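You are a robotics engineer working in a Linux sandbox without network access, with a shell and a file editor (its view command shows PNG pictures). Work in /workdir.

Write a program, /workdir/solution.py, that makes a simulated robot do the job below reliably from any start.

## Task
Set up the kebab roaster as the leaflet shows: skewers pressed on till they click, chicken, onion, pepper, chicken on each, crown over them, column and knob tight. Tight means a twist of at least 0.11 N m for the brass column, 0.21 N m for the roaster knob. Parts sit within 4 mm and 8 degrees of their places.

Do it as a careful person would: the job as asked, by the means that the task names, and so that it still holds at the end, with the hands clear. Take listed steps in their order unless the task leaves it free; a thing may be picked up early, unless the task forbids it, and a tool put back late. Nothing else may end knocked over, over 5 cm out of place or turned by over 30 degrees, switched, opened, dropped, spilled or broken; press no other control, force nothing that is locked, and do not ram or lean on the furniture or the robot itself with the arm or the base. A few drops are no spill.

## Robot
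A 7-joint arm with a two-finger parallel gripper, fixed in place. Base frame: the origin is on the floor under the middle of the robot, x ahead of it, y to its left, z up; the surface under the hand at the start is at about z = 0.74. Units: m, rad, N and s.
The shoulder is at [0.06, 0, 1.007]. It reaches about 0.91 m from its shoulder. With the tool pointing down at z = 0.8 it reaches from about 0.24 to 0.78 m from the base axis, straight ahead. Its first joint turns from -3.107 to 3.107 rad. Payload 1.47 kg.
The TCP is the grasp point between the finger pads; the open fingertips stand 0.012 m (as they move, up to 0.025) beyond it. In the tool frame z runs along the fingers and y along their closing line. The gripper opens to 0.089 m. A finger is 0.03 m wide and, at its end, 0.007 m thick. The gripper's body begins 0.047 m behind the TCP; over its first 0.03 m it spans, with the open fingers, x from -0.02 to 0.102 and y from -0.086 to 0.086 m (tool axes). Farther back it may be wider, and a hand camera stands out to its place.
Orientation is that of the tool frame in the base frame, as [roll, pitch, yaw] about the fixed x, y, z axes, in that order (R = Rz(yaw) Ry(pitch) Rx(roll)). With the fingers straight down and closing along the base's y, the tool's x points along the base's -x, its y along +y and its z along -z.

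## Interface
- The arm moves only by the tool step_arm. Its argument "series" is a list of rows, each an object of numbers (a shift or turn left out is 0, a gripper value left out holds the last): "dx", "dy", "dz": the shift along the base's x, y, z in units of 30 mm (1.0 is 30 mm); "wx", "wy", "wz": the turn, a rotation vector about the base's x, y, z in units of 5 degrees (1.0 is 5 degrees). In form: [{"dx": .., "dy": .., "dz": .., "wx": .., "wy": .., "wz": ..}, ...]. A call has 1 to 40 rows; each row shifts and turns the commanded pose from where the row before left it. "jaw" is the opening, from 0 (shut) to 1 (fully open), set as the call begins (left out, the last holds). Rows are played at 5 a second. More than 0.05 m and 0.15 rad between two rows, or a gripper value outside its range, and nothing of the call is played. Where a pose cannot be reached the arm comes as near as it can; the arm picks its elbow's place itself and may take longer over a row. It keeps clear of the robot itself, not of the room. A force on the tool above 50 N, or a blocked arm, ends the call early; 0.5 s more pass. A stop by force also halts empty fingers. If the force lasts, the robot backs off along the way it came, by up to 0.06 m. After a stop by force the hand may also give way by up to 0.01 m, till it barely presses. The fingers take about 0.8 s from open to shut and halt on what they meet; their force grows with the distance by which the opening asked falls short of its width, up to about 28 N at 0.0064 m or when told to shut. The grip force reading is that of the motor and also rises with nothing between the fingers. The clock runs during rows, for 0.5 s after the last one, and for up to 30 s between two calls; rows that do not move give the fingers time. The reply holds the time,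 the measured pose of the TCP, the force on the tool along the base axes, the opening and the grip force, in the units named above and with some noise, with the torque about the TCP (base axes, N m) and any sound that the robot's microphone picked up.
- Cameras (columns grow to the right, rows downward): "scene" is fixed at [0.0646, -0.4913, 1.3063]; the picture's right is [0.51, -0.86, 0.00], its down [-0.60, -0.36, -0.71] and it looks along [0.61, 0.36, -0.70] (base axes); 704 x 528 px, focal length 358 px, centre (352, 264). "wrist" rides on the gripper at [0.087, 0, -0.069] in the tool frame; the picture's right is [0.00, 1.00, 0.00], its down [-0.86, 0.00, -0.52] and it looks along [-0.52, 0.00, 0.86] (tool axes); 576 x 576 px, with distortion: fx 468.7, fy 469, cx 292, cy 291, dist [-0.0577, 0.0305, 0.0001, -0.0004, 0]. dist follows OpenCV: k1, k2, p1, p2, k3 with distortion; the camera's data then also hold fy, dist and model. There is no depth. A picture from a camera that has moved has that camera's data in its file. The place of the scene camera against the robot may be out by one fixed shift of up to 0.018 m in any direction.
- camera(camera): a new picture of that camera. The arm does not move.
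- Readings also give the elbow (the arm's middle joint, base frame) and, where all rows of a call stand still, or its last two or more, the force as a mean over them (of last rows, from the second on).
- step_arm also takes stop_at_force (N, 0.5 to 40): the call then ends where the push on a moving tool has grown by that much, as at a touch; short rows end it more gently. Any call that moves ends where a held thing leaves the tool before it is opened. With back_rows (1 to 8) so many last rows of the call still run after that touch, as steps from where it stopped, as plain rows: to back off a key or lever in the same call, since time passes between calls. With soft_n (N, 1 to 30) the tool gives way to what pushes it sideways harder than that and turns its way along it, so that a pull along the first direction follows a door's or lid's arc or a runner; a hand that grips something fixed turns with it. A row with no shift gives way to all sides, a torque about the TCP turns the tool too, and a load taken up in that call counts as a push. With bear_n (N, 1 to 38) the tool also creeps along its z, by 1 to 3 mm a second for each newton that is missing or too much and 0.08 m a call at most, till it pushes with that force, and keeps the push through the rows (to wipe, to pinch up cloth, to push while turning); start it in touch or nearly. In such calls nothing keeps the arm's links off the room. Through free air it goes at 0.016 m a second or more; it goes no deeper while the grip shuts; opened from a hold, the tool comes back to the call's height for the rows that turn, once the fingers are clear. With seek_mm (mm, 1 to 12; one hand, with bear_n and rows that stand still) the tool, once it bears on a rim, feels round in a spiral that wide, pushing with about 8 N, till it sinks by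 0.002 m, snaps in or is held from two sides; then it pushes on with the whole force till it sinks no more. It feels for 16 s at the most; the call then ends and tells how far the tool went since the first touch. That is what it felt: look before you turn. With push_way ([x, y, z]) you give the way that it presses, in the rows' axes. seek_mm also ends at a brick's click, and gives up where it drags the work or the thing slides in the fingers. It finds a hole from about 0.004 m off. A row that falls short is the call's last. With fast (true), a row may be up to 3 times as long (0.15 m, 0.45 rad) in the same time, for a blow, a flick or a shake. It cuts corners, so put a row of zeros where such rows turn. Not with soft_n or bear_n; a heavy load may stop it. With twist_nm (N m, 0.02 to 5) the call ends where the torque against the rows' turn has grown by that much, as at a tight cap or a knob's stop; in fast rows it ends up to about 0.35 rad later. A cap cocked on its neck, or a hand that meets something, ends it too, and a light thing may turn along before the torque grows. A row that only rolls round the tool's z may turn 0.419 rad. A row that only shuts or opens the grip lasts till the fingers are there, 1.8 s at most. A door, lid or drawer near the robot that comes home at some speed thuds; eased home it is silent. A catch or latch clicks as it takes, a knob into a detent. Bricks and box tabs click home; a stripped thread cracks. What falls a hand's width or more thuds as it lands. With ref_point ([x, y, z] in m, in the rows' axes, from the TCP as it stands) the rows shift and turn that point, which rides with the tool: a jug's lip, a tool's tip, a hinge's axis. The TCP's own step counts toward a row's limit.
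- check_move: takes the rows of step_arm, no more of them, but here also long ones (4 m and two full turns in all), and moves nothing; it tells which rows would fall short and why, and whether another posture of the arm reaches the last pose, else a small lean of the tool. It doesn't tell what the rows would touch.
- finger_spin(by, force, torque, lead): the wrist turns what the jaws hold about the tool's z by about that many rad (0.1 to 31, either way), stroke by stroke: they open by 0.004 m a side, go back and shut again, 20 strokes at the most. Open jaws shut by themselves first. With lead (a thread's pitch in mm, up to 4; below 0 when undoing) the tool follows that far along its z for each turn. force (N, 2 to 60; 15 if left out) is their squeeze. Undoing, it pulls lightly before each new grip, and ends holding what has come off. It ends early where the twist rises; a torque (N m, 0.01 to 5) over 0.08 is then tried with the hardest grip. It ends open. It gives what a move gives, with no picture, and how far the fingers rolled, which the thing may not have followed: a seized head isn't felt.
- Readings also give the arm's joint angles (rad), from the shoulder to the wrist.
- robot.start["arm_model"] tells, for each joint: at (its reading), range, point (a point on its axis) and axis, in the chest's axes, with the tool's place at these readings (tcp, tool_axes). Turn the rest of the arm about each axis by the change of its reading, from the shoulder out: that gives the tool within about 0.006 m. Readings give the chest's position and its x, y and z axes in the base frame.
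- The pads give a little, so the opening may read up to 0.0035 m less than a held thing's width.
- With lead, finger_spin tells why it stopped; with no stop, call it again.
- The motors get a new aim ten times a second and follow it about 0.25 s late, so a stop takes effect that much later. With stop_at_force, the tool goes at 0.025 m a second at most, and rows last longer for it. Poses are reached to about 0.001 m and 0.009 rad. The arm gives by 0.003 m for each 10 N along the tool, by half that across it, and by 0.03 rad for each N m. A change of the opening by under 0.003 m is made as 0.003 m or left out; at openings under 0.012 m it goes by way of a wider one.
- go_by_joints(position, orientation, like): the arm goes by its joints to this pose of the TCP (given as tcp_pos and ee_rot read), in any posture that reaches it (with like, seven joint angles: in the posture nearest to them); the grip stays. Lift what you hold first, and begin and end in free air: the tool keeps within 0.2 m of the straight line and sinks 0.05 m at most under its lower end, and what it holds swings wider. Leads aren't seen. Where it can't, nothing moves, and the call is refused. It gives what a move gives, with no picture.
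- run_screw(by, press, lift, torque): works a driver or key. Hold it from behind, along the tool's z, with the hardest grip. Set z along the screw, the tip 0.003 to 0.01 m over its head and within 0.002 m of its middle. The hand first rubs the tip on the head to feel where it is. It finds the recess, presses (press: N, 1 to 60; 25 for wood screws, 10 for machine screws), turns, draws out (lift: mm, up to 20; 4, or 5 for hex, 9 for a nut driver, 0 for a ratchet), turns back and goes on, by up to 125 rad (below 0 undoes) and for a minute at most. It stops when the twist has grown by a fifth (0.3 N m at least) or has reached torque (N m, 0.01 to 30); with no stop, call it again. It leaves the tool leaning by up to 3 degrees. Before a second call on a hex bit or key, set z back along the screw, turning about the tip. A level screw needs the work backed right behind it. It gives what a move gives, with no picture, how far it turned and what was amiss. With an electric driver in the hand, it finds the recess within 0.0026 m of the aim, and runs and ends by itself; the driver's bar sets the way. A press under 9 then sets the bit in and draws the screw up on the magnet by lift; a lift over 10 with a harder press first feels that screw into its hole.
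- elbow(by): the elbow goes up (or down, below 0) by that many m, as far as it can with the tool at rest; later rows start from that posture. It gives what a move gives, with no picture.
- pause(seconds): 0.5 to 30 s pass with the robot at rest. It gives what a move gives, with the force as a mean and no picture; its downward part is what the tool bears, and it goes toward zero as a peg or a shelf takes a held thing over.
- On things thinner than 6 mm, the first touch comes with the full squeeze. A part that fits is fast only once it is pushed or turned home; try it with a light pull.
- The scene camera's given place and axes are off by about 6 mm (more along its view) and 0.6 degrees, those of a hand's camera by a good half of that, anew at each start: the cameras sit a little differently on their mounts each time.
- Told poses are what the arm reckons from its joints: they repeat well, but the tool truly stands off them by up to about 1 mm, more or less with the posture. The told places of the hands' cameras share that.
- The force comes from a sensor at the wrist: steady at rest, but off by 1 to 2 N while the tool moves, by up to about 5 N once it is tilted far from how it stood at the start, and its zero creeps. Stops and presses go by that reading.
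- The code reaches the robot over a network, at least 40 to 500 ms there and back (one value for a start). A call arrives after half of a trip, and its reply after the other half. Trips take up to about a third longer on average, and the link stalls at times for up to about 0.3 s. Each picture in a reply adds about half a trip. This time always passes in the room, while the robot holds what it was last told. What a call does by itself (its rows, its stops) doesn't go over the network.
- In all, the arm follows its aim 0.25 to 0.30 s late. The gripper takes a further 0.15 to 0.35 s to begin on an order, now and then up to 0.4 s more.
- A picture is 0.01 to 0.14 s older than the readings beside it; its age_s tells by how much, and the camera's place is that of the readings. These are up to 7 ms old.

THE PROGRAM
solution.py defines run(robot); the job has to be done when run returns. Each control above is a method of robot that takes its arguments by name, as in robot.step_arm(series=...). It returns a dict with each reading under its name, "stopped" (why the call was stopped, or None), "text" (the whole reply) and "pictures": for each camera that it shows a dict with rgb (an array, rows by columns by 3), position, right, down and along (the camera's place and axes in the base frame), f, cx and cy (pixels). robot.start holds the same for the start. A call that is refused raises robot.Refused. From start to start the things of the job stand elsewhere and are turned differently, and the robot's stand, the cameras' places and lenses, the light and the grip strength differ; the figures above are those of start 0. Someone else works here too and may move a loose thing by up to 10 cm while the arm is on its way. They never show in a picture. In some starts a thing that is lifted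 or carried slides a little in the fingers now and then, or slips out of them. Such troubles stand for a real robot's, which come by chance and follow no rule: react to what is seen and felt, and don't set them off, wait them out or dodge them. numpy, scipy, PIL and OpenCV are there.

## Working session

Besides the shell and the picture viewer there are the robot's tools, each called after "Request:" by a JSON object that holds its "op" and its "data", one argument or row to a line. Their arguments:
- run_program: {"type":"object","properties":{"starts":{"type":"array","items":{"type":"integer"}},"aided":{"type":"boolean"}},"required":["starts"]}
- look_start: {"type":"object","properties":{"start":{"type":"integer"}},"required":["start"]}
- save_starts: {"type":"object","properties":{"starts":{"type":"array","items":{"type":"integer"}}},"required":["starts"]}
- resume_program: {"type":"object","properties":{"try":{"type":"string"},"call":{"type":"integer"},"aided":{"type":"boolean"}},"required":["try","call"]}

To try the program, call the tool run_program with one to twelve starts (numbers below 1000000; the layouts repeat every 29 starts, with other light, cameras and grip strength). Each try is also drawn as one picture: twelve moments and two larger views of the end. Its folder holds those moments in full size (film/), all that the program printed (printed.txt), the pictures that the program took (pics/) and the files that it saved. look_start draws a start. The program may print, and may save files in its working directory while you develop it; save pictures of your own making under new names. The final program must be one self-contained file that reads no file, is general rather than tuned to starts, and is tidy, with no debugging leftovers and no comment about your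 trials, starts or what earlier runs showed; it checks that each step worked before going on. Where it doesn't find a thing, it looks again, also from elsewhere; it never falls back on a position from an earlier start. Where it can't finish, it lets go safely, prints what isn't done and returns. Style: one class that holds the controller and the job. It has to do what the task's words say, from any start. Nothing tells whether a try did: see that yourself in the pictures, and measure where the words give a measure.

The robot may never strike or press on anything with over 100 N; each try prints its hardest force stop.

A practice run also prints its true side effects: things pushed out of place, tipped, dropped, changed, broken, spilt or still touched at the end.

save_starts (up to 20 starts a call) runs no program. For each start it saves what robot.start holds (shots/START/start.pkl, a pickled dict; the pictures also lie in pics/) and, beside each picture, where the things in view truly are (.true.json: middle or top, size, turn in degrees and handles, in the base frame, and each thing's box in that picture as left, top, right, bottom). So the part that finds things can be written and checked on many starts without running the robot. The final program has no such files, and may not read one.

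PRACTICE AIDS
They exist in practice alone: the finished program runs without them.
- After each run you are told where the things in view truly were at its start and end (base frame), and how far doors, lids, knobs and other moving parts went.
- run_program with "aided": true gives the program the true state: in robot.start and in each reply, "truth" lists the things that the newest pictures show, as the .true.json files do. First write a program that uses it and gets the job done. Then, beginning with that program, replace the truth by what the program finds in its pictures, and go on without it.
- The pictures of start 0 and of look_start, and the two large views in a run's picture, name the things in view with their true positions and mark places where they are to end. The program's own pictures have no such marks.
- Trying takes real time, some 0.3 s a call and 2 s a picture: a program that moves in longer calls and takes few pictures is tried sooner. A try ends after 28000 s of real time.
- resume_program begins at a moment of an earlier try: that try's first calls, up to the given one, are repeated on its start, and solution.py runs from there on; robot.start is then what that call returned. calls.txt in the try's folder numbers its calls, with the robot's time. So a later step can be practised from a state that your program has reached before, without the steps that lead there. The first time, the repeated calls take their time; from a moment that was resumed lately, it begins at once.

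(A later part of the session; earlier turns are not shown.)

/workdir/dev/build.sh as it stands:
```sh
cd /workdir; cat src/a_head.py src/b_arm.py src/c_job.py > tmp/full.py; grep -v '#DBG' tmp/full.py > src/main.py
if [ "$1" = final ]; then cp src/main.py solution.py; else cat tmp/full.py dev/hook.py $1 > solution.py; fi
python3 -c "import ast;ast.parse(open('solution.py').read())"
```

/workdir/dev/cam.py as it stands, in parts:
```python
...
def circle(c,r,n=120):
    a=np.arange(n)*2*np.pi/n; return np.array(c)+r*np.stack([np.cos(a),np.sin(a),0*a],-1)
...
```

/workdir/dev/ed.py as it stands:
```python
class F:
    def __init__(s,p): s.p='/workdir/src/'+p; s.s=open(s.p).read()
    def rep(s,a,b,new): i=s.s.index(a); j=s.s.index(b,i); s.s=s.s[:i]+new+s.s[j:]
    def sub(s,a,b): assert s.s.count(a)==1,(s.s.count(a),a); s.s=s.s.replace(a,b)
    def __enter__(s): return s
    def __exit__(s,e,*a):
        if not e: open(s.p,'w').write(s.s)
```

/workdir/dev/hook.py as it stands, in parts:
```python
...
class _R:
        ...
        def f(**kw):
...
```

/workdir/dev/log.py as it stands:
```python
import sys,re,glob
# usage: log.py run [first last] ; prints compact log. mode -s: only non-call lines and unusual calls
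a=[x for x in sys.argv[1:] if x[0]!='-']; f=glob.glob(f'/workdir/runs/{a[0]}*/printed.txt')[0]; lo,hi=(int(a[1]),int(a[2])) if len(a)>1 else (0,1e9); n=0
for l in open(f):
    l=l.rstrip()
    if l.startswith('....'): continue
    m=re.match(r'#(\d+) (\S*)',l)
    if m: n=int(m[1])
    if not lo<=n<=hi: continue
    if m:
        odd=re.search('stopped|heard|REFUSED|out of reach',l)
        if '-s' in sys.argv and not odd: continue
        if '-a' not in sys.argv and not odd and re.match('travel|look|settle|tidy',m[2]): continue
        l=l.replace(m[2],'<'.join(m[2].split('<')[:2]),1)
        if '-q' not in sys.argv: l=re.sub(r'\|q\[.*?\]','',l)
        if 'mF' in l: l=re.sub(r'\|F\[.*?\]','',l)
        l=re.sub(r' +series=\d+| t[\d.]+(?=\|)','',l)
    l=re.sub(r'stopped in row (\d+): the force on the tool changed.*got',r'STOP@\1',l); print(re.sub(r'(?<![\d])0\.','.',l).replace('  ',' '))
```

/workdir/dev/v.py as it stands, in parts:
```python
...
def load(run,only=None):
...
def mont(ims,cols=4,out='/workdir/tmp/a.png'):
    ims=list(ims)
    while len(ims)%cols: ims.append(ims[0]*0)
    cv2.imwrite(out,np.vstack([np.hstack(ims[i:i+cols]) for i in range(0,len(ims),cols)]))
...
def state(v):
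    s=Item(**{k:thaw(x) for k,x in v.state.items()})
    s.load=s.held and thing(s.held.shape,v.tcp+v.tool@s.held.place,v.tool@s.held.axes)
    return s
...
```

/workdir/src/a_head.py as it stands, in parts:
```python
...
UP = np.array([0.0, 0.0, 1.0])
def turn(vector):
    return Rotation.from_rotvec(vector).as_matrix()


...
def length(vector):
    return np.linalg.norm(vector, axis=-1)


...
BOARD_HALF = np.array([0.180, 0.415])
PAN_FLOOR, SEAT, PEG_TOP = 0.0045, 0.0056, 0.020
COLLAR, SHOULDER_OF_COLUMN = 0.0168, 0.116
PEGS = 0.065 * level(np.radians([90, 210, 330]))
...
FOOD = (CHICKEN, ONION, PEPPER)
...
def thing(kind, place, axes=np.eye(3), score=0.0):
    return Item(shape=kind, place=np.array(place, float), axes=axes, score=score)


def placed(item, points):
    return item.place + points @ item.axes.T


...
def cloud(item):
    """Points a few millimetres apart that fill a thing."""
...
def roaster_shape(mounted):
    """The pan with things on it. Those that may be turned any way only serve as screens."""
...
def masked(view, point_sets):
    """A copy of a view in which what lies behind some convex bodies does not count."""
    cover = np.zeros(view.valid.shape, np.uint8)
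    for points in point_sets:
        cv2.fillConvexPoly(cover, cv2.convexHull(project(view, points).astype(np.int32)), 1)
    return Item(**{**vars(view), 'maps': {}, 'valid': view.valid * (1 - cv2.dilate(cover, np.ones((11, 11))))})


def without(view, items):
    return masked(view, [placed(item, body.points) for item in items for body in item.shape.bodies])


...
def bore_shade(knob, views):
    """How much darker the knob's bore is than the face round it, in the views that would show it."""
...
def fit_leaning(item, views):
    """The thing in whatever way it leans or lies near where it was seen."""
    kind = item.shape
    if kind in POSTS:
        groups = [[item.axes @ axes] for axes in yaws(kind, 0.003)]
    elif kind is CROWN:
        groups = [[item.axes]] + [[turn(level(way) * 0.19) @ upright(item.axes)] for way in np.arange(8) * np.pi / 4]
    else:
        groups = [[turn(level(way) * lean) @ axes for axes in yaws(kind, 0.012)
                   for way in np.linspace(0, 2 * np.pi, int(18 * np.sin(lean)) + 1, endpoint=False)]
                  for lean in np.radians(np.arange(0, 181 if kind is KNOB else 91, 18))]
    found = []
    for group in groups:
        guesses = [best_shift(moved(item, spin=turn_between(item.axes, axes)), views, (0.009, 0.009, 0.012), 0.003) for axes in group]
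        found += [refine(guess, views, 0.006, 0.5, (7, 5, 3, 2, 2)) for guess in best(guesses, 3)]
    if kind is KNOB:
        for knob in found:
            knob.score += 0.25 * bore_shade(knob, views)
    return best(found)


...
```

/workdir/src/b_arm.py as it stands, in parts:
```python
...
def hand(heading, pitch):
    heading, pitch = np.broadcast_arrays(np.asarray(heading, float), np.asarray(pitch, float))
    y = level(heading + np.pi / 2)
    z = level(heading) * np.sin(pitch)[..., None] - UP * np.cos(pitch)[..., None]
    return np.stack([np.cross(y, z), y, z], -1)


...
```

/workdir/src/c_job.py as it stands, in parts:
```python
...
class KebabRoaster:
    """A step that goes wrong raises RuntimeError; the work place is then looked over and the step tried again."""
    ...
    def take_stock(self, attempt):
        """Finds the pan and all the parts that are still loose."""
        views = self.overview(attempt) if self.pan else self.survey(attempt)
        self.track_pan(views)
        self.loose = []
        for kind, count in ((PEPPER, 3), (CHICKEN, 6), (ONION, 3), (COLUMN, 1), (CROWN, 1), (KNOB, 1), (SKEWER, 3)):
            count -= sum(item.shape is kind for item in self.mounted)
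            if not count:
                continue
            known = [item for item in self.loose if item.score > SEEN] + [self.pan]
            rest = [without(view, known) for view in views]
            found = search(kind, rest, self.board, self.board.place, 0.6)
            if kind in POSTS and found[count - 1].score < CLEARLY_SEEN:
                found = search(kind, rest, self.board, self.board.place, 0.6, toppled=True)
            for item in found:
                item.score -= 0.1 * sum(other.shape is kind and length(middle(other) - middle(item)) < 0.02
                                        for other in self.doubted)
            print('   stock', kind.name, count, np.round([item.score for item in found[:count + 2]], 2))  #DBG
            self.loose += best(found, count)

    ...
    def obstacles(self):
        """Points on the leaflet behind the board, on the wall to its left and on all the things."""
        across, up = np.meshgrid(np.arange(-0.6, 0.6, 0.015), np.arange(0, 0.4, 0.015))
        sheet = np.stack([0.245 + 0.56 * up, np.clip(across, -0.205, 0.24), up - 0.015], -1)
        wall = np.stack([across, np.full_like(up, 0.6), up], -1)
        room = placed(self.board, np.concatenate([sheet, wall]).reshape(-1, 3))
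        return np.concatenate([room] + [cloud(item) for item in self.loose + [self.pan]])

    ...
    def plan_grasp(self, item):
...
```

```bash
cd /workdir/dev && cat > e.py <<'E'
from ed import F
with F('a_head.py') as f:
    f.sub("knob.score += 0.25 * bore_shade(knob, views)","knob.score += 0.2 * (bore_shade(knob, views) > 0.65)")
    f.sub("PAN_FLOOR, SEAT,","LEAFLET = np.array([[[0.245 + 0.56 * up, across, up - 0.015] for across in (-0.205, 0.24)] for up in (0.0, 0.3)])  # from the board\nPAN_FLOOR, SEAT,")
with F('c_job.py') as f:
    f.sub("rest = [without(view, known) for view in views]","rest = [masked(without(view, known), [placed(self.board, LEAFLET.reshape(4, 3))]) for view in views]")
    f.rep("        across, up = np.meshgrid(np.arange(-0.6","        return np.concatenate([room]","""        sheet = np.linspace(*np.linspace(*LEAFLET, 22).swapaxes(0, 1), 30).reshape(-1, 3)
        wall = np.stack(np.meshgrid(np.arange(-0.6, 0.6, 0.015), 0.6, np.arange(0, 0.4, 0.015)), -1).reshape(-1, 3)
        room = placed(self.board, np.concatenate([sheet, wall]))
""")
E
python3 e.py; sh build.sh; for s in 93 104; do python3 log.py 011_start$s | awk '/^#/{n=$1} /Setback|SLID|ANEW|heard: [^s]|^real|Not done|REFUSED|out of reach|examine.*pepper/{print n,$0}' | cut -c1-220; done
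```

```text
#162 Setback with the chicken: it has been moved.
#205   held [ .2 -.7 25.8] [.4 .1] .57 | still [ .8 -.4 27. ] [.3 .1] .41 | slid [-3.3 -.6 30. ] [7. .2] .53 SLID
#267 Setback with the onion: it is not between the fingers.
#269 #269 rise<free_hand|[.1564,.6028,1.0475]|F[.5,.3,-.2]|T[-.07,.08,-.02]|gap.0|gf22.7|out of reach,approached as far as the arm can: row 2 (row 2: the arm is stretched; short by .008 m and .0 rad)
#293   held [ 2.2 . 27.5] [ 5.6 -. ] .00 | still [ 2.1 .1 27.6] [ 5.7 -. ] .54 | slid [-1.4 .1 30.7] [8.1 .4] .62 SLID
#301   examine moved 0 pepper [.373 .6596 .754 ] yaw 46 tilt .0 s .77 | pepper [.3735 .6587 .7534] yaw 47 tilt 5.6 s .78
#322   examine moved 1 pepper [.4283 .6041 .754 ] yaw 45 tilt .0 s .77 | pepper [.4286 .6034 .7531] yaw 46 tilt 4.4 s .78
#341   examine moved 1 pepper [.3181 .7143 .754 ] yaw 46 tilt .0 s .80 | pepper [.3188 .715 .7535] yaw 45 tilt 4.1 s .81
#354   held [-3. -.3 29.1] [11.8 -.1] .50 | still [-3.1 .1 29.2] [11.7 -.1] .50 | slid [-11.3 -.3 38.5] [33. -.1] .61 SLID
#364 Setback with the pepper: it is not seen in its place.
#371   examine moved 1 pepper [.4127 .3506 .754 ] yaw 82 tilt .0 s .60 | pepper [.4144 .3508 .7585] yaw 15 tilt 2.4 s .74
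#371 Setback with the pepper: there is no room for the hand.
#388   examine moved 1 pepper [.4142 .352 .754 ] yaw 6 tilt .0 s .63 | pepper [.4141 .3497 .7588] yaw 5 tilt 5.6 s .71
#388 Setback with the pepper: there is no room for the hand.
#399   examine moved 0 pepper [.4129 .3511 .754 ] yaw 9 tilt .0 s .63 | pepper [.4133 .3499 .7589] yaw 10 tilt 8.7 s .76
#399 Setback with the pepper: there is no room for the hand.
#410   examine moved 1 pepper [.4122 .3502 .754 ] yaw 3 tilt .0 s .57 | pepper [.4141 .3499 .7587] yaw 6 tilt 6.1 s .73
#410 Setback with the pepper: there is no room for the hand.
#421   examine moved 3 pepper [.4139 .3519 .754 ] yaw 5 tilt .0 s .62 | pepper [.4137 .3494 .7583] yaw 3 tilt 7.0 s .71
#421 Setback with the pepper: there is no room for the hand.
#432   examine moved 0 pepper [.4131 .3513 .754 ] yaw 9 tilt .0 s .62 | pepper [.4135 .3498 .7588] yaw 7 tilt 8.4 s .76
#432 Setback with the pepper: there is no room for the hand.
#432 Not done: pepper, chicken, chicken, chicken, crown, knob.
#443 real 1644 cpu 243
#64   held [-2.1 -.1 90. ] [.7 .1] .00 | still [-2.  .1 90.4] [.6 .3] .38 | slid [-4.6 .2 98.2] [-6.9 .1] .58 SLID
#64   held [-4.6 .2 98.2] [-6.9 .1] .58 | still [-3.9 .6 98.3] [-7.  .1] .50 | slid [-3.9 .5 97.6] [-3.1 .1] .60 SLID
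#101   held [ .7 -.1 90.7] [-.8 .1] .00 | still [ .8 -.4 91.7] [-.9 .4] .38 | slid [-2.4 -.4 98.3] [-8.9 .2] .54 SLID
#140   held [-.3 -1.6 90.1] [.3 1.3] .00 | still [ .1 -.2 90.9] [. .4] .44 | slid [-3. -.3 99.1] [-6.1 .4] .57 SLID
#195   held [ 1.1 .1 23.7] [-1.1 -.6] .00 | still [ 2.  .4 24.7] [-1. -.6] .54 | slid [-7.3 1.1 30.4] [ 5.1 -2. ] .63 SLID
#215   held [-1.3 .3 23.7] [ .9 -1.8] .00 | still [-1.1 1. 24. ] [ 1. -1.8] .35 | slid [-7.6 .7 37.6] [ 8.3 -1.5] .60 SLID
#236   held [ .1 -.2 23.3] [-.9 1. ] .00 | still [-.5 -1.1 22.6] [-1.  .9] .47 | slid [-7.5 -.3 33.6] [3.7 .7] .59 SLID
#257   held [-1.9 .5 19.1] [-.6 -4.5] .00 | still [-1.4 .6 19.7] [-.7 -4.5] .46 | slid [-9.  .7 31. ] [11. -1.5] .59 SLID
#308   held [-.9 -. 24. ] [14.1 .2] .00 | still [-1.  .1 24. ] [14.1 .2] .34 | slid [-3.1 .5 33.1] [12.2 -.3] .59 SLID
#316   examine moved 11 pepper [.4259 .605 .754 ] yaw 43 tilt .0 s .57 | pepper [.4273 .6046 .7674] yaw 42 tilt 4.3 s .75
#327   held [-1.7 -.4 17.7] [1.1 4. ] .00 | still [-1.7 -.4 17.9] [1.1 4. ] .30 | slid [-7. -. 32.7] [8.5 1.3] .56 SLID
#335   examine moved 16 pepper [.373 .6586 .754 ] yaw 59 tilt .0 s .61 | pepper [.3716 .6599 .7677] yaw 46 tilt 6.9 s .76
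#346   held [-.2 .5 18.2] [-6.3 -5. ] .00 | still [-.7 1.2 17.5] [-6.5 -4.8] .33 | slid [-3.3 .2 32.6] [-3.9 -1. ] .58 SLID
#346   held [-3.3 .2 32.6] [-3.9 -1. ] .58 | still [-2.7 .7 33.2] [-4. -1.] .34 | slid [ 3.7 -.3 45.9] [-49.9  2.6] .55 SLID
#346   held [ 3.7 -.3 45.9] [-49.9  2.6] .55 | still [ 3.3 -.1 45.6] [-50.  2.4] .43 | slid [-1.9 .6 33.4] [-8.8 -.1] .65 SLID
#346   PAN ANEW pan [.5217 .411 .754 ] yaw -37 tilt .0 s .45
#346   held [-1.9 .6 33.4] [-8.8 -.1] .65 | still [-1.6 .7 33.2] [-8.7 -.1] .35 | slid [ 3.4 .2 46. ] [-49.9  3.3] .62 SLID
#346 Setback with the pepper: it could not be lined up.
#363   examine moved 9 pepper [.2346 .444 .754 ] yaw 37 tilt .0 s .52 | pepper [.2374 .4461 .7596] yaw 36 tilt 4.1 s .66
#392   examine moved 10 pepper [.3151 .7138 .754 ] yaw 47 tilt .0 s .66 | pepper [.3159 .7159 .7746] yaw 46 tilt 11.2 s .76
#404 Setback with the pepper: it is not between the fingers.
#405   examine moved 9 pepper [.3126 .7171 .754 ] yaw 46 tilt .0 s .59 | pepper [.3135 .7181 .7625] yaw 45 tilt .9 s .75
#421   held [-2.  . 21.8] [13.3 -.1] .00 | still [-.7 -.6 23. ] [13.4 .2] .55 | slid [-15.6 -.1 34.4] [26.8 .9] .63 SLID
#428 #428 set_gap<let_go jaw=.545|[.55,.3461,.9241]|mF[-1.11,-.04,.68]|T[-.05,-.14,-.09]|gap.0488|gf.1|heard: thud
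#429 Setback with the pepper: it is not seen in its place.
#436   examine moved 14 pepper [.5707 .404 .754 ] yaw 55 tilt .0 s .46 | pepper [.5735 .3978 .7668] yaw 50 tilt 1.6 s .74
#436 Setback with the pepper: there is no room for the hand.
#453   examine moved 6 pepper [.5759 .3928 .754 ] yaw 39 tilt .0 s .52 | pepper [.5735 .3978 .766 ] yaw 50 tilt 1.9 s .80
#453 Setback with the pepper: there is no room for the hand.
#464   examine moved 5 pepper [.567 .3972 .754 ] yaw 52 tilt .0 s .47 | pepper [.5732 .3969 .7666] yaw 51 tilt 5.5 s .71
#464 Setback with the pepper: there is no room for the hand.
#477   examine moved 6 pepper [.5704 .4038 .754 ] yaw 56 tilt .0 s .45 | pepper [.5733 .398 .7663] yaw 50 tilt 1.8 s .74
#477 Setback with the pepper: there is no room for the hand.
#488   examine moved 6 pepper [.5758 .3926 .754 ] yaw 38 tilt .0 s .53 | pepper [.5733 .3977 .7662] yaw 51 tilt 2.1 s .80
#488 Setback with the pepper: there is no room for the hand.
#488 Not done: pepper, chicken, chicken, chicken, crown, knob.
#499 real 1938 cpu 266
```

```bash
cd /workdir/dev && cat >> v.py <<'E'
def fake(v):
    s=state(v); k=KebabRoaster.__new__(KebabRoaster); vars(k).update({a:b for a,b in vars(s).items() if a!='load'}); k.reading={'joint angles':[0]*7,'finger_gap':.08}
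    k.pan.shape=roaster_shape(k.mounted); return k
E
cat > t.py <<'E'
from v import *
rng=np.random.default_rng(0); ims=[]
for run,n in (('011_start93',369),('011_start106',300),('011_start87',300)):
    v=load(run,range(n,n+12))[0]; k=fake(v); print(run,k.pan.place,len(k.mounted))
    im=np.full((500,500,3),255,np.uint8); px=lambda p:tuple(int(x) for x in 250-2000*(p-k.pan.place)[1::-1])
    for p in cloud(k.pan): cv2.circle(im,px(p),1,(90,90,90))
    ok=0;N=0;t0=time.time()
    while N<60:
        kind=FOOD[N%3]; p=rng.uniform(-.085,.085,3)*[1,1,0]
        if length(p)>.083 or length(p)<.03 or length(PEGS-p).min()<.032: continue
        it=thing(kind,placed(k.pan,p+UP*PAN_FLOOR),turn(UP*rng.uniform(0,6.3))); N+=1
        try: g=k.plan_grasp(it); ok+=1; c=(0,160,0) if abs(g[2])<.56 else (255,0,0); cv2.line(im,px(it.place),px(it.place-.02*hand(g[1],g[2])[:,2]),c,1)
        except RuntimeError: c=(0,0,255)
        cv2.circle(im,px(it.place),4,c,-1)
    print(ok,N,time.time()-t0); ims.append(im)
mont(ims,3)
E
time python3 t.py
```

```text
011_start93 [0.4923 0.3782 0.754 ] 12
21 60 141.0904676914215
011_start106 [ 0.471  -0.0322  0.754 ] 12
18 60 141.55570030212402
011_start87 [ 0.47   -0.0811  0.754 ] 10
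26 60 132.29945731163025
real	6m56.190s
user	6m49.799s
sys	0m0.303s
```

View /workdir/tmp/a.png

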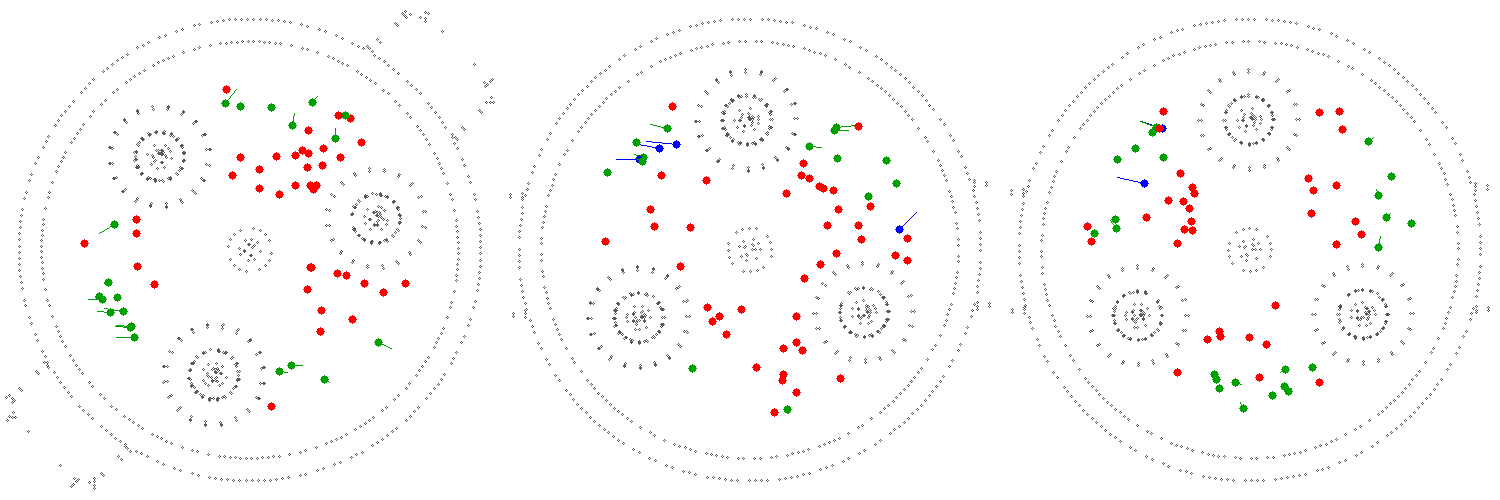

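```bash
cd /workdir
sh dev/build.sh
```

```text
(no output)
```

Request:
{"op": "run_program", "data": {
  "starts": [146,147,148,152,153,154,155,156,157,158,159,160]
}}

```text
start 146: the program ran to its end; ended at 1121 s after 440 calls; force stops 0; side effects: none; picture: runs/015_start146/film.png
truly, at the start (base frame, m): roaster pan middle [0.51, 0.02, 0.766], turned -90.0 degrees; chicken chunk middle [0.362, 0.261, 0.765], turned 87.0 degrees; onion round middle [0.546, 0.224, 0.76], turned -90.0 degrees; green pepper chunk middle [0.626, 0.224, 0.759], turned -90.0 degrees; chicken chunk middle [0.358, 0.167, 0.765], turned -1.0 degrees; chicken chunk middle [0.352, 0.088, 0.765], turned -170.0 degrees; onion round middle [0.546, 0.302, 0.76], turned -90.0 degrees; green pepper chunk middle [0.626, 0.302, 0.759], turned -90.0 degrees; chicken chunk middle [0.466, 0.303, 0.765], turned -90.0 degrees; chicken chunk middle [0.369, 0.365, 0.765], turned -167.0 degrees; onion round middle [0.515, 0.397, 0.76], turned -19.0 degrees; green pepper chunk middle [0.627, 0.38, 0.759], turned -90.0 degrees; chicken chunk middle [0.399, 0.444, 0.759], turned -10.0 degrees; three-armed crown middle [0.412, -0.338, 0.759], turned -31.0 degrees; upright skewer middle [0.384, -0.185, 0.821], turned -90.0 degrees; upright skewer middle [0.459, -0.185, 0.821], turned -90.0 degrees
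truly, at the end (base frame, m): roaster pan middle [0.51, 0.02, 0.766], turned -91.0 degrees; chicken chunk middle [0.574, 0.019, 0.834], turned -2.0 degrees; onion round middle [0.574, 0.018, 0.806], turned -168.0 degrees; green pepper chunk middle [0.479, 0.076, 0.818], turned 121.0 degrees; chicken chunk middle [0.575, 0.019, 0.788], turned -88.0 degrees; chicken chunk middle [0.476, -0.036, 0.788], turned 147.0 degrees; onion round middle [0.477, -0.036, 0.806], turned -82.0 degrees; green pepper chunk middle [0.575, 0.018, 0.818], turned 180.0 degrees; chicken chunk middle [0.478, 0.076, 0.788], turned 30.0 degrees; chicken chunk middle [0.479, 0.076, 0.834], turned 30.0 degrees; onion round middle [0.478, 0.076, 0.806], turned 101.0 degrees; green pepper chunk middle [0.477, -0.036, 0.818], turned 150.0 degrees; chicken chunk middle [0.477, -0.036, 0.834], turned 136.0 degrees; three-armed crown middle [0.501, 0.033, 0.881], turned 31.0 degrees; upright skewer middle [0.575, 0.019, 0.827], turned -8.0 degrees; upright skewer middle [0.478, 0.076, 0.827], turned 108.0 degrees
                                                                                                   ..........                                                                                                                                                                                                                                                                                                  ..........                                                                                                                                                                                                                                                                                                  ..........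                                                                                                                                                                                                                                                                                                  ..........                                                                                                                                                                                                                                                                                                  ..........                                                                                                                                                                                                                                                                                                  ..........                                                                                                                                                                                                                                                                                                  ..........                                                                                                                                                                                                                                                                                                  ..........

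start 147: the program ran to its end; ended at 1129 s after 439 calls; force stops 0; side effects: none; picture: runs/015_start147/film.png
truly, at the start (base frame, m): roaster pan middle [0.412, 0.414, 0.766], turned -50.0 degrees; chicken chunk middle [0.178, 0.344, 0.765], turned -147.0 degrees; onion round middle [0.205, 0.594, 0.76], turned -177.0 degrees; green pepper chunk middle [0.286, 0.605, 0.759], turned -45.0 degrees; chicken chunk middle [0.144, 0.439, 0.765], turned 161.0 degrees; chicken chunk middle [0.089, 0.382, 0.765], turned -113.0 degrees; onion round middle [-0.014, 0.465, 0.758], turned 136.0 degrees; green pepper chunk middle [0.231, 0.66, 0.759], turned -45.0 degrees; chicken chunk middle [0.12, 0.518, 0.765], turned 41.0 degrees; chicken chunk middle [-0.013, 0.592, 0.765], turned -30.0 degrees; onion round middle [0.256, 0.735, 0.754], turned 19.0 degrees; green pepper chunk middle [0.176, 0.715, 0.759], turned -45.0 degrees; chicken chunk middle [0.098, 0.659, 0.765], turned 82.0 degrees; three-armed crown middle [0.579, 0.062, 0.759], turned 49.0 degrees; upright skewer middle [0.407, 0.145, 0.821], turned -45.0 degrees; upright skewer middle [0.46, 0.198, 0.821], turned -45.0 degrees
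truly, at the end (base frame, m): roaster pan middle [0.413, 0.414, 0.766], turned -50.0 degrees; chicken chunk middle [0.424, 0.349, 0.788], turned -171.0 degrees; onion round middle [0.462, 0.455, 0.806], turned -176.0 degrees; green pepper chunk middle [0.352, 0.435, 0.818], turned 71.0 degrees; chicken chunk middle [0.352, 0.436, 0.788], turned -112.0 degrees; chicken chunk middle [0.352, 0.436, 0.834], turned 69.0 degrees; onion round middle [0.425, 0.349, 0.806], turned 11.0 degrees; green pepper chunk middle [0.463, 0.455, 0.818], turned -140.0 degrees; chicken chunk middle [0.463, 0.455, 0.788], turned -49.0 degrees; chicken chunk middle [0.424, 0.35, 0.834], turned -170.0 degrees; onion round middle [0.352, 0.435, 0.806], turned -17.0 degrees; green pepper chunk middle [0.425, 0.35, 0.818], turned -171.0 degrees; chicken chunk middle [0.462, 0.456, 0.834], turned -50.0 degrees; three-armed crown middle [0.398, 0.418, 0.881], turned 71.0 degrees; upright skewer middle [0.424, 0.35, 0.827], turned -94.0 degrees; upright skewer middle [0.352, 0.435, 0.827], turned 150.0 degrees
                                                                                                   ..........                                                                                                                                                                                                                                                                                                  ..........                                                                                                                                                                                                                                                                                                  ..........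                                                                                                                                                                                                                                                                                                  ..........                                                                                                                                                                                                                                                                                                  ..........                                                                                                                                                                                                                                                                                                  ..........                                                                                                                                                                                                                                                                                                  ..........                                                                                                                                                                                                                                                                                                  ..........

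start 148: the program ran to its end; ended at 1354 s after 506 calls; force stops 0; side effects: none; picture: runs/015_start148/film.png
truly, at the start (base frame, m): roaster pan middle [0.415, 0.376, 0.766], turned -45.0 degrees; chicken chunk middle [0.163, 0.368, 0.765], turned -76.0 degrees; onion round middle [0.297, 0.751, 0.755], turned 118.0 degrees; green pepper chunk middle [0.351, 0.602, 0.759], turned -45.0 degrees; chicken chunk middle [0.109, 0.479, 0.765], turned 138.0 degrees; chicken chunk middle [0.266, 0.293, 0.765], turned 149.0 degrees; onion round middle [0.432, 0.581, 0.76], turned 31.0 degrees; green pepper chunk middle [0.296, 0.657, 0.759], turned -45.0 degrees; chicken chunk middle [0.183, 0.544, 0.765], turned -45.0 degrees; chicken chunk middle [0.103, 0.663, 0.759], turned 0.0 degrees; onion round middle [0.306, 0.552, 0.76], turned 130.0 degrees; green pepper chunk middle [0.241, 0.712, 0.759], turned -45.0 degrees; chicken chunk middle [0.225, 0.637, 0.765], turned -73.0 degrees; three-armed crown middle [0.662, 0.159, 0.759], turned -127.0 degrees; upright skewer middle [0.471, 0.142, 0.821], turned -45.0 degrees; upright skewer middle [0.524, 0.195, 0.821], turned -45.0 degrees
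truly, at the end (base frame, m): roaster pan middle [0.415, 0.375, 0.766], turned -45.0 degrees; chicken chunk middle [0.353, 0.392, 0.834], turned 68.0 degrees; onion round middle [0.431, 0.313, 0.806], turned -155.0 degrees; green pepper chunk middle [0.353, 0.392, 0.818], turned 160.0 degrees; chicken chunk middle [0.432, 0.312, 0.788], turned 12.0 degrees; chicken chunk middle [0.461, 0.42, 0.834], turned 141.0 degrees; onion round middle [0.461, 0.421, 0.806], turned -35.0 degrees; green pepper chunk middle [0.461, 0.422, 0.818], turned -130.0 degrees; chicken chunk middle [0.461, 0.422, 0.788], turned -131.0 degrees; chicken chunk middle [0.432, 0.313, 0.834], turned 147.0 degrees; onion round middle [0.353, 0.392, 0.806], turned -60.0 degrees; green pepper chunk middle [0.431, 0.313, 0.818], turned -161.0 degrees; chicken chunk middle [0.353, 0.391, 0.788], turned 70.0 degrees; three-armed crown middle [0.427, 0.386, 0.881], turned -45.0 degrees; upright skewer middle [0.461, 0.421, 0.827], turned 36.0 degrees; upright skewer middle [0.352, 0.392, 0.827], turned 149.0 degrees
                                                                                                   ..........                                                                                                                                                                                                                                                                                                  ..........                                                                                                                                                                                                                                                                                                  ..........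                                                                                                                                                                                                                                                                                                  ..........                                                                                                                                                                                                                                                                                                  ..........                                                                                                                                                                                                                                                                                                  ..........                                                                                                                                                                                                                                                                                                  ..........                                                                                                                                                                                                                                                                                                  ..........

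start 152: the program ran to its end; ended at 1138 s after 447 calls; force stops 0; side effects: none; picture: runs/015_start152/film.png
truly, at the start (base frame, m): roaster pan middle [0.446, 0.374, 0.766], turned -136.0 degrees; chicken chunk middle [0.222, 0.428, 0.765], turned -3.0 degrees; onion round middle [0.554, 0.56, 0.758], turned 19.0 degrees; green pepper chunk middle [0.406, 0.626, 0.759], turned -46.0 degrees; chicken chunk middle [0.357, 0.541, 0.765], turned 4.0 degrees; chicken chunk middle [0.157, 0.486, 0.765], turned 91.0 degrees; onion round middle [0.298, 0.452, 0.76], turned 144.0 degrees; green pepper chunk middle [0.351, 0.682, 0.759], turned -46.0 degrees; chicken chunk middle [0.208, 0.592, 0.765], turned -175.0 degrees; chicken chunk middle [0.046, 0.586, 0.759], turned -173.0 degrees; onion round middle [0.205, 0.712, 0.76], turned 139.0 degrees; green pepper chunk middle [0.297, 0.738, 0.759], turned -46.0 degrees; chicken chunk middle [0.148, 0.682, 0.758], turned 43.0 degrees; three-armed crown middle [0.581, 0.069, 0.759], turned -38.0 degrees; upright skewer middle [0.519, 0.165, 0.821], turned -46.0 degrees; upright skewer middle [0.573, 0.217, 0.821], turned -46.0 degrees
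truly, at the end (base frame, m): roaster pan middle [0.446, 0.374, 0.766], turned -136.0 degrees; chicken chunk middle [0.383, 0.358, 0.788], turned -176.0 degrees; onion round middle [0.383, 0.359, 0.806], turned -48.0 degrees; green pepper chunk middle [0.464, 0.437, 0.818], turned -110.0 degrees; chicken chunk middle [0.491, 0.326, 0.788], turned -40.0 degrees; chicken chunk middle [0.49, 0.327, 0.834], turned 41.0 degrees; onion round middle [0.49, 0.327, 0.806], turned 100.0 degrees; green pepper chunk middle [0.491, 0.326, 0.818], turned -140.0 degrees; chicken chunk middle [0.464, 0.435, 0.834], turned 127.0 degrees; green pepper chunk middle [0.382, 0.358, 0.818], turned -10.0 degrees; chicken chunk middle [0.382, 0.358, 0.834], turned -84.0 degrees; three-armed crown middle [0.45, 0.389, 0.881], turned -15.0 degrees; upright skewer middle [0.383, 0.358, 0.827], turned 167.0 degrees; upright skewer middle [0.491, 0.327, 0.827], turned -65.0 degrees; upright skewer middle [0.464, 0.436, 0.827], turned -64.0 degrees; brass column middle [0.446, 0.374, 0.83], turned -20.0 degrees
                                                                                                   ..........                                                                                                                                                                                                                                                                                                  ..........                                                                                                                                                                                                                                                                                                  ..........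                                                                                                                                                                                                                                                                                                  ..........                                                                                                                                                                                                                                                                                                  ..........                                                                                                                                                                                                                                                                                                  ..........                                                                                                                                                                                                                                                                                                  ..........                                                                                                                                                                                                                                                                                                  ..........

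start 153: the program ran to its end; ended at 1114 s after 459 calls; force stops 0; side effects: none; picture: runs/015_start153/film.png
truly, at the start (base frame, m): roaster pan middle [0.404, 0.46, 0.766], turned 39.0 degrees; chicken chunk middle [0.089, 0.46, 0.765], turned -49.0 degrees; onion round middle [0.201, 0.656, 0.76], turned -169.0 degrees; green pepper chunk middle [0.286, 0.675, 0.759], turned -45.0 degrees; chicken chunk middle [0.173, 0.562, 0.765], turned -45.0 degrees; chicken chunk middle [-0.017, 0.648, 0.765], turned -146.0 degrees; onion round middle [0.142, 0.401, 0.76], turned -68.0 degrees; green pepper chunk middle [0.231, 0.73, 0.759], turned -45.0 degrees; chicken chunk middle [0.12, 0.627, 0.765], turned 170.0 degrees; chicken chunk middle [-0.032, 0.566, 0.765], turned 95.0 degrees; onion round middle [0.035, 0.505, 0.76], turned -51.0 degrees; green pepper chunk middle [0.176, 0.786, 0.759], turned -45.0 degrees; chicken chunk middle [0.025, 0.603, 0.765], turned 152.0 degrees; three-armed crown middle [0.66, 0.142, 0.754], turned -157.0 degrees; upright skewer middle [0.407, 0.216, 0.821], turned -45.0 degrees; upright skewer middle [0.46, 0.269, 0.821], turned -45.0 degrees
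truly, at the end (base frame, m): roaster pan middle [0.404, 0.46, 0.766], turned 39.0 degrees; chicken chunk middle [0.469, 0.472, 0.834], turned -171.0 degrees; onion round middle [0.363, 0.51, 0.806], turned 179.0 degrees; green pepper chunk middle [0.362, 0.511, 0.818], turned -50.0 degrees; chicken chunk middle [0.363, 0.511, 0.788], turned -50.0 degrees; chicken chunk middle [0.363, 0.512, 0.834], turned -141.0 degrees; onion round middle [0.381, 0.4, 0.806], turned -158.0 degrees; green pepper chunk middle [0.468, 0.471, 0.818], turned -80.0 degrees; chicken chunk middle [0.381, 0.399, 0.788], turned 13.0 degrees; chicken chunk middle [0.382, 0.4, 0.834], turned 9.0 degrees; onion round middle [0.468, 0.472, 0.806], turned 165.0 degrees; green pepper chunk middle [0.381, 0.4, 0.818], turned -91.0 degrees; chicken chunk middle [0.468, 0.471, 0.788], turned 100.0 degrees; three-armed crown middle [0.399, 0.446, 0.881], turned 160.0 degrees; upright skewer middle [0.381, 0.4, 0.827], turned -102.0 degrees; brass column middle [0.404, 0.46, 0.83], turned -6.0 degrees
                                                                                                   ..........                                                                                                                                                                                                                                                                                                  ..........                                                                                                                                                                                                                                                                                                  ..........                                                                                                                                                                                                                                                                                                  ..........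                                                                                                                                                                                                                                                                                                  ..........                                                                                                                                                                                                                                                                                                  ..........                                                                                                                                                                                                                                                                                                  ..........                                                                                                                                                                                                                                                                                                  ..........

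start 154: the program ran to its end; ended at 690 s after 194 calls; force stops 0; side effects: none; picture: runs/015_start154/film.png
truly, at the start (base frame, m): roaster pan middle [0.36, 0.451, 0.766], turned -44.0 degrees; chicken chunk middle [0.156, 0.426, 0.765], turned 4.0 degrees; onion round middle [0.084, 0.592, 0.76], turned -127.0 degrees; green pepper chunk middle [0.292, 0.677, 0.759], turned -44.0 degrees; chicken chunk middle [0.314, 0.265, 0.765], turned 108.0 degrees; chicken chunk middle [0.185, 0.541, 0.765], turned -160.0 degrees; onion round middle [0.154, 0.654, 0.76], turned 164.0 degrees; green pepper chunk middle [0.236, 0.731, 0.759], turned -44.0 degrees; chicken chunk middle [0.4, 0.639, 0.765], turned 81.0 degrees; chicken chunk middle [-0.057, 0.635, 0.758], turned -69.0 degrees; onion round middle [0.25, 0.613, 0.76], turned 155.0 degrees; green pepper chunk middle [0.18, 0.785, 0.759], turned -44.0 degrees; chicken chunk middle [-0.014, 0.558, 0.765], turned 34.0 degrees; three-armed crown middle [0.569, 0.14, 0.759], turned -77.0 degrees; upright skewer middle [0.42, 0.219, 0.821], turned -44.0 degrees; upright skewer middle [0.472, 0.273, 0.821], turned -44.0 degrees
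truly, at the end (base frame, m): roaster pan middle [0.36, 0.45, 0.766], turned -45.0 degrees; chicken chunk middle [0.156, 0.426, 0.765], turned 4.0 degrees; onion round middle [0.084, 0.592, 0.76], turned -127.0 degrees; green pepper chunk middle [0.292, 0.677, 0.759], turned -44.0 degrees; chicken chunk middle [0.314, 0.265, 0.765], turned 108.0 degrees; chicken chunk middle [0.185, 0.541, 0.765], turned -160.0 degrees; onion round middle [0.154, 0.654, 0.76], turned 164.0 degrees; green pepper chunk middle [0.236, 0.731, 0.759], turned -44.0 degrees; chicken chunk middle [0.4, 0.639, 0.765], turned 81.0 degrees; chicken chunk middle [-0.057, 0.635, 0.758], turned -69.0 degrees; onion round middle [0.25, 0.613, 0.76], turned 155.0 degrees; green pepper chunk middle [0.18, 0.785, 0.759], turned -44.0 degrees; chicken chunk middle [-0.014, 0.558, 0.765], turned 34.0 degrees; three-armed crown middle [0.569, 0.14, 0.759], turned -77.0 degrees; upright skewer middle [0.405, 0.496, 0.827], turned -7.0 degrees; upright skewer middle [0.401, 0.332, 0.777], turned -93.0 degrees
                                                                                                   ..........                                                                                                                                                                                                                                                                                                  ..........                                                                                                                                                                                                                                                                                                  ..........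                                                                                                                                                                                                                                                                                                  ..........                                                                                                                                                                                                                                                                                                  ..........                                                                                                                                                                                                                                                                                                  ..........                                                                                                                                                                                                                                                                                                  ..........                                                                                                                                                                                                                                                                                                  ..........

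start 155: the program ran to its end; ended at 1202 s after 451 calls; force stops 0; side effects: none; picture: runs/015_start155/film.png
truly, at the start (base frame, m): roaster pan middle [0.47, 0.236, 0.766], turned -119.0 degrees; chicken chunk middle [0.196, 0.259, 0.761], turned 15.0 degrees; onion round middle [0.21, 0.347, 0.76], turned 139.0 degrees; green pepper chunk middle [0.403, 0.497, 0.759], turned -45.0 degrees; chicken chunk middle [0.29, 0.384, 0.765], turned -45.0 degrees; chicken chunk middle [0.207, 0.427, 0.765], turned -131.0 degrees; onion round middle [0.271, 0.668, 0.756], turned -132.0 degrees; green pepper chunk middle [0.349, 0.552, 0.759], turned -45.0 degrees; chicken chunk middle [0.127, 0.327, 0.76], turned 73.0 degrees; chicken chunk middle [0.079, 0.454, 0.765], turned -27.0 degrees; onion round middle [0.258, 0.559, 0.76], turned 59.0 degrees; green pepper chunk middle [0.294, 0.608, 0.759], turned -45.0 degrees; chicken chunk middle [0.202, 0.523, 0.765], turned -53.0 degrees; three-armed crown middle [0.667, -0.082, 0.759], turned 157.0 degrees; upright skewer middle [0.521, 0.037, 0.821], turned -45.0 degrees; upright skewer middle [0.574, 0.089, 0.821], turned -45.0 degrees
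truly, at the end (base frame, m): roaster pan middle [0.469, 0.236, 0.766], turned -119.0 degrees; chicken chunk middle [0.469, 0.301, 0.834], turned -1.0 degrees; onion round middle [0.468, 0.301, 0.806], turned 127.0 degrees; green pepper chunk middle [0.468, 0.3, 0.818], turned -90.0 degrees; chicken chunk middle [0.526, 0.205, 0.788], turned 150.0 degrees; chicken chunk middle [0.414, 0.203, 0.788], turned 170.0 degrees; onion round middle [0.414, 0.203, 0.806], turned 175.0 degrees; green pepper chunk middle [0.527, 0.205, 0.818], turned 151.0 degrees; chicken chunk middle [0.414, 0.203, 0.834], turned 72.0 degrees; chicken chunk middle [0.526, 0.204, 0.834], turned 148.0 degrees; onion round middle [0.527, 0.205, 0.806], turned -9.0 degrees; green pepper chunk middle [0.413, 0.203, 0.818], turned -100.0 degrees; chicken chunk middle [0.469, 0.301, 0.788], turned -89.0 degrees; three-armed crown middle [0.485, 0.228, 0.881], turned -119.0 degrees; upright skewer middle [0.468, 0.301, 0.827], turned -15.0 degrees; upright skewer middle [0.526, 0.204, 0.827], turned -21.0 degrees
                                                                                                   ..........                                                                                                                                                                                                                                                                                                  ..........                                                                                                                                                                                                                                                                                                  ..........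                                                                                                                                                                                                                                                                                                  ..........                                                                                                                                                                                                                                                                                                  ..........                                                                                                                                                                                                                                                                                                  ..........                                                                                                                                                                                                                                                                                                  ..........                                                                                                                                                                                                                                                                                                  ..........

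start 156: the program ran to its end; ended at 1307 s after 510 calls; force stops 0; side effects: none; picture: runs/015_start156/film.png
truly, at the start (base frame, m): roaster pan middle [0.389, 0.399, 0.766], turned -45.0 degrees; chicken chunk middle [0.195, 0.508, 0.765], turned 27.0 degrees; onion round middle [0.433, 0.602, 0.759], turned 126.0 degrees; green pepper chunk middle [0.325, 0.625, 0.759], turned -45.0 degrees; chicken chunk middle [0.075, 0.451, 0.765], turned 7.0 degrees; chicken chunk middle [0.233, 0.325, 0.765], turned 164.0 degrees; onion round middle [0.37, 0.676, 0.755], turned 149.0 degrees; green pepper chunk middle [0.27, 0.68, 0.759], turned -45.0 degrees; chicken chunk middle [0.269, 0.565, 0.765], turned -108.0 degrees; chicken chunk middle [-0.025, 0.581, 0.759], turned 44.0 degrees; onion round middle [0.156, 0.766, 0.755], turned 159.0 degrees; green pepper chunk middle [0.215, 0.735, 0.759], turned -45.0 degrees; chicken chunk middle [0.136, 0.681, 0.765], turned 175.0 degrees; three-armed crown middle [0.625, 0.09, 0.759], turned 3.0 degrees; upright skewer middle [0.447, 0.166, 0.821], turned -45.0 degrees; upright skewer middle [0.5, 0.219, 0.821], turned -45.0 degrees
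truly, at the end (base frame, m): roaster pan middle [0.388, 0.398, 0.766], turned -45.0 degrees; chicken chunk middle [0.326, 0.414, 0.788], turned 161.0 degrees; onion round middle [0.404, 0.336, 0.806], turned -136.0 degrees; green pepper chunk middle [0.326, 0.415, 0.818], turned 160.0 degrees; chicken chunk middle [0.326, 0.415, 0.834], turned 161.0 degrees; chicken chunk middle [0.433, 0.444, 0.834], turned 138.0 degrees; onion round middle [0.325, 0.414, 0.806], turned 17.0 degrees; chicken chunk middle [0.434, 0.445, 0.788], turned 134.0 degrees; chicken chunk middle [0.405, 0.336, 0.834], turned -163.0 degrees; onion round middle [0.433, 0.444, 0.806], turned -140.0 degrees; green pepper chunk middle [0.405, 0.336, 0.818], turned -160.0 degrees; chicken chunk middle [0.405, 0.336, 0.788], turned 116.0 degrees; three-armed crown middle [0.372, 0.402, 0.881], turned 76.0 degrees; upright skewer middle [0.325, 0.415, 0.827], turned 147.0 degrees; upright skewer middle [0.434, 0.444, 0.827], turned 25.0 degrees; upright skewer middle [0.405, 0.335, 0.827], turned -87.0 degrees
                                                                                                   ..........                                                                                                                                                                                                                                                                                                  ..........                                                                                                                                                                                                                                                                                                  ..........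                                                                                                                                                                                                                                                                                                  ..........                                                                                                                                                                                                                                                                                                  ..........                                                                                                                                                                                                                                                                                                  ..........                                                                                                                                                                                                                                                                                                  ..........                                                                                                                                                                                                                                                                                                  ..........

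start 157: the program ran to its end; ended at 1207 s after 479 calls; force stops 0; side effects: none; picture: runs/015_start157/film.png
truly, at the start (base frame, m): roaster pan middle [0.444, 0.361, 0.766], turned 131.0 degrees; chicken chunk middle [0.269, 0.215, 0.765], turned -60.0 degrees; onion round middle [0.241, 0.453, 0.76], turned 92.0 degrees; green pepper chunk middle [0.337, 0.555, 0.759], turned -45.0 degrees; chicken chunk middle [0.141, 0.303, 0.759], turned 141.0 degrees; chicken chunk middle [0.11, 0.412, 0.765], turned 102.0 degrees; onion round middle [0.239, 0.291, 0.76], turned 171.0 degrees; green pepper chunk middle [0.282, 0.61, 0.759], turned -45.0 degrees; chicken chunk middle [0.071, 0.497, 0.765], turned -120.0 degrees; chicken chunk middle [0.109, 0.636, 0.759], turned 127.0 degrees; onion round middle [0.177, 0.511, 0.76], turned 154.0 degrees; green pepper chunk middle [0.226, 0.665, 0.759], turned -45.0 degrees; chicken chunk middle [0.192, 0.364, 0.765], turned -120.0 degrees; three-armed crown middle [0.624, 0.029, 0.759], turned -33.0 degrees; upright skewer middle [0.458, 0.096, 0.821], turned -45.0 degrees; upright skewer middle [0.511, 0.149, 0.821], turned -45.0 degrees
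truly, at the end (base frame, m): roaster pan middle [0.444, 0.363, 0.766], turned 132.0 degrees; chicken chunk middle [0.43, 0.426, 0.834], turned 11.0 degrees; onion round middle [0.506, 0.342, 0.806], turned -74.0 degrees; green pepper chunk middle [0.396, 0.32, 0.818], turned 79.0 degrees; chicken chunk middle [0.506, 0.343, 0.834], turned -113.0 degrees; chicken chunk middle [0.431, 0.426, 0.788], turned 11.0 degrees; onion round middle [0.431, 0.425, 0.806], turned 160.0 degrees; green pepper chunk middle [0.505, 0.342, 0.818], turned 151.0 degrees; chicken chunk middle [0.506, 0.342, 0.788], turned 61.0 degrees; chicken chunk middle [0.395, 0.32, 0.834], turned 96.0 degrees; onion round middle [0.396, 0.319, 0.806], turned -47.0 degrees; green pepper chunk middle [0.431, 0.426, 0.818], turned -80.0 degrees; chicken chunk middle [0.396, 0.319, 0.788], turned 177.0 degrees; three-armed crown middle [0.439, 0.378, 0.881], turned 13.0 degrees; upright skewer middle [0.431, 0.426, 0.827], turned -10.0 degrees; upright skewer middle [0.395, 0.319, 0.827], turned 147.0 degrees
                                                                                                   ..........                                                                                                                                                                                                                                                                                                  ..........                                                                                                                                                                                                                                                                                                  ..........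                                                                                                                                                                                                                                                                                                  ..........                                                                                                                                                                                                                                                                                                  ..........                                                                                                                                                                                                                                                                                                  ..........                                                                                                                                                                                                                                                                                                  ..........                                                                                                                                                                                                                                                                                                  ..........

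start 158: the program ran to its end; ended at 469 s after 116 calls; force stops 0; side effects: none; picture: runs/015_start158/film.png
truly, at the start (base frame, m): roaster pan middle [0.513, 0.348, 0.766], turned -45.0 degrees; chicken chunk middle [0.284, 0.339, 0.765], turned -135.0 degrees; onion round middle [0.678, 0.404, 0.76], turned -59.0 degrees; green pepper chunk middle [0.448, 0.574, 0.759], turned -45.0 degrees; chicken chunk middle [0.266, 0.481, 0.765], turned 137.0 degrees; chicken chunk middle [0.227, 0.376, 0.765], turned 128.0 degrees; onion round middle [0.332, 0.56, 0.76], turned 20.0 degrees; green pepper chunk middle [0.393, 0.628, 0.759], turned -45.0 degrees; chicken chunk middle [0.241, 0.56, 0.765], turned -30.0 degrees; chicken chunk middle [0.128, 0.56, 0.759], turned 26.0 degrees; onion round middle [0.281, 0.626, 0.76], turned -45.0 degrees; green pepper chunk middle [0.337, 0.683, 0.759], turned -45.0 degrees; chicken chunk middle [0.136, 0.46, 0.765], turned -149.0 degrees; three-armed crown middle [0.775, 0.102, 0.759], turned 51.0 degrees; upright skewer middle [0.571, 0.115, 0.821], turned -45.0 degrees; upright skewer middle [0.624, 0.168, 0.821], turned -45.0 degrees
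truly, at the end (base frame, m): roaster pan middle [0.513, 0.348, 0.766], turned -45.0 degrees; chicken chunk middle [0.284, 0.339, 0.765], turned -135.0 degrees; onion round middle [0.678, 0.404, 0.76], turned -59.0 degrees; green pepper chunk middle [0.448, 0.574, 0.759], turned -45.0 degrees; chicken chunk middle [0.266, 0.481, 0.765], turned 137.0 degrees; chicken chunk middle [0.227, 0.376, 0.765], turned 128.0 degrees; onion round middle [0.332, 0.56, 0.76], turned 20.0 degrees; green pepper chunk middle [0.393, 0.628, 0.759], turned -45.0 degrees; chicken chunk middle [0.241, 0.56, 0.765], turned -30.0 degrees; chicken chunk middle [0.128, 0.56, 0.759], turned 26.0 degrees; onion round middle [0.281, 0.626, 0.76], turned -45.0 degrees; green pepper chunk middle [0.337, 0.683, 0.759], turned -45.0 degrees; chicken chunk middle [0.136, 0.46, 0.765], turned -149.0 degrees; three-armed crown middle [0.775, 0.102, 0.759], turned 51.0 degrees; upright skewer middle [0.571, 0.115, 0.821], turned -45.0 degrees; upright skewer middle [0.624, 0.168, 0.821], turned -45.0 degrees
                                                                                                   ..........                                                                                                                                                                                                                                                                                                  ..........                                                                                                                                                                                                                                                                                                  ..........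                                                                                                                                                                                                                                                                                                  ..........                                                                                                                                                                                                                                                                                                  ..........                                                                                                                                                                                                                                                                                                  ..........                                                                                                                                                                                                                                                                                                  ..........                                                                                                                                                                                                                                                                                                  ..........

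start 159: the program ran to its end; ended at 1191 s after 444 calls; force stops 0; side effects: none; picture: runs/015_start159/film.png
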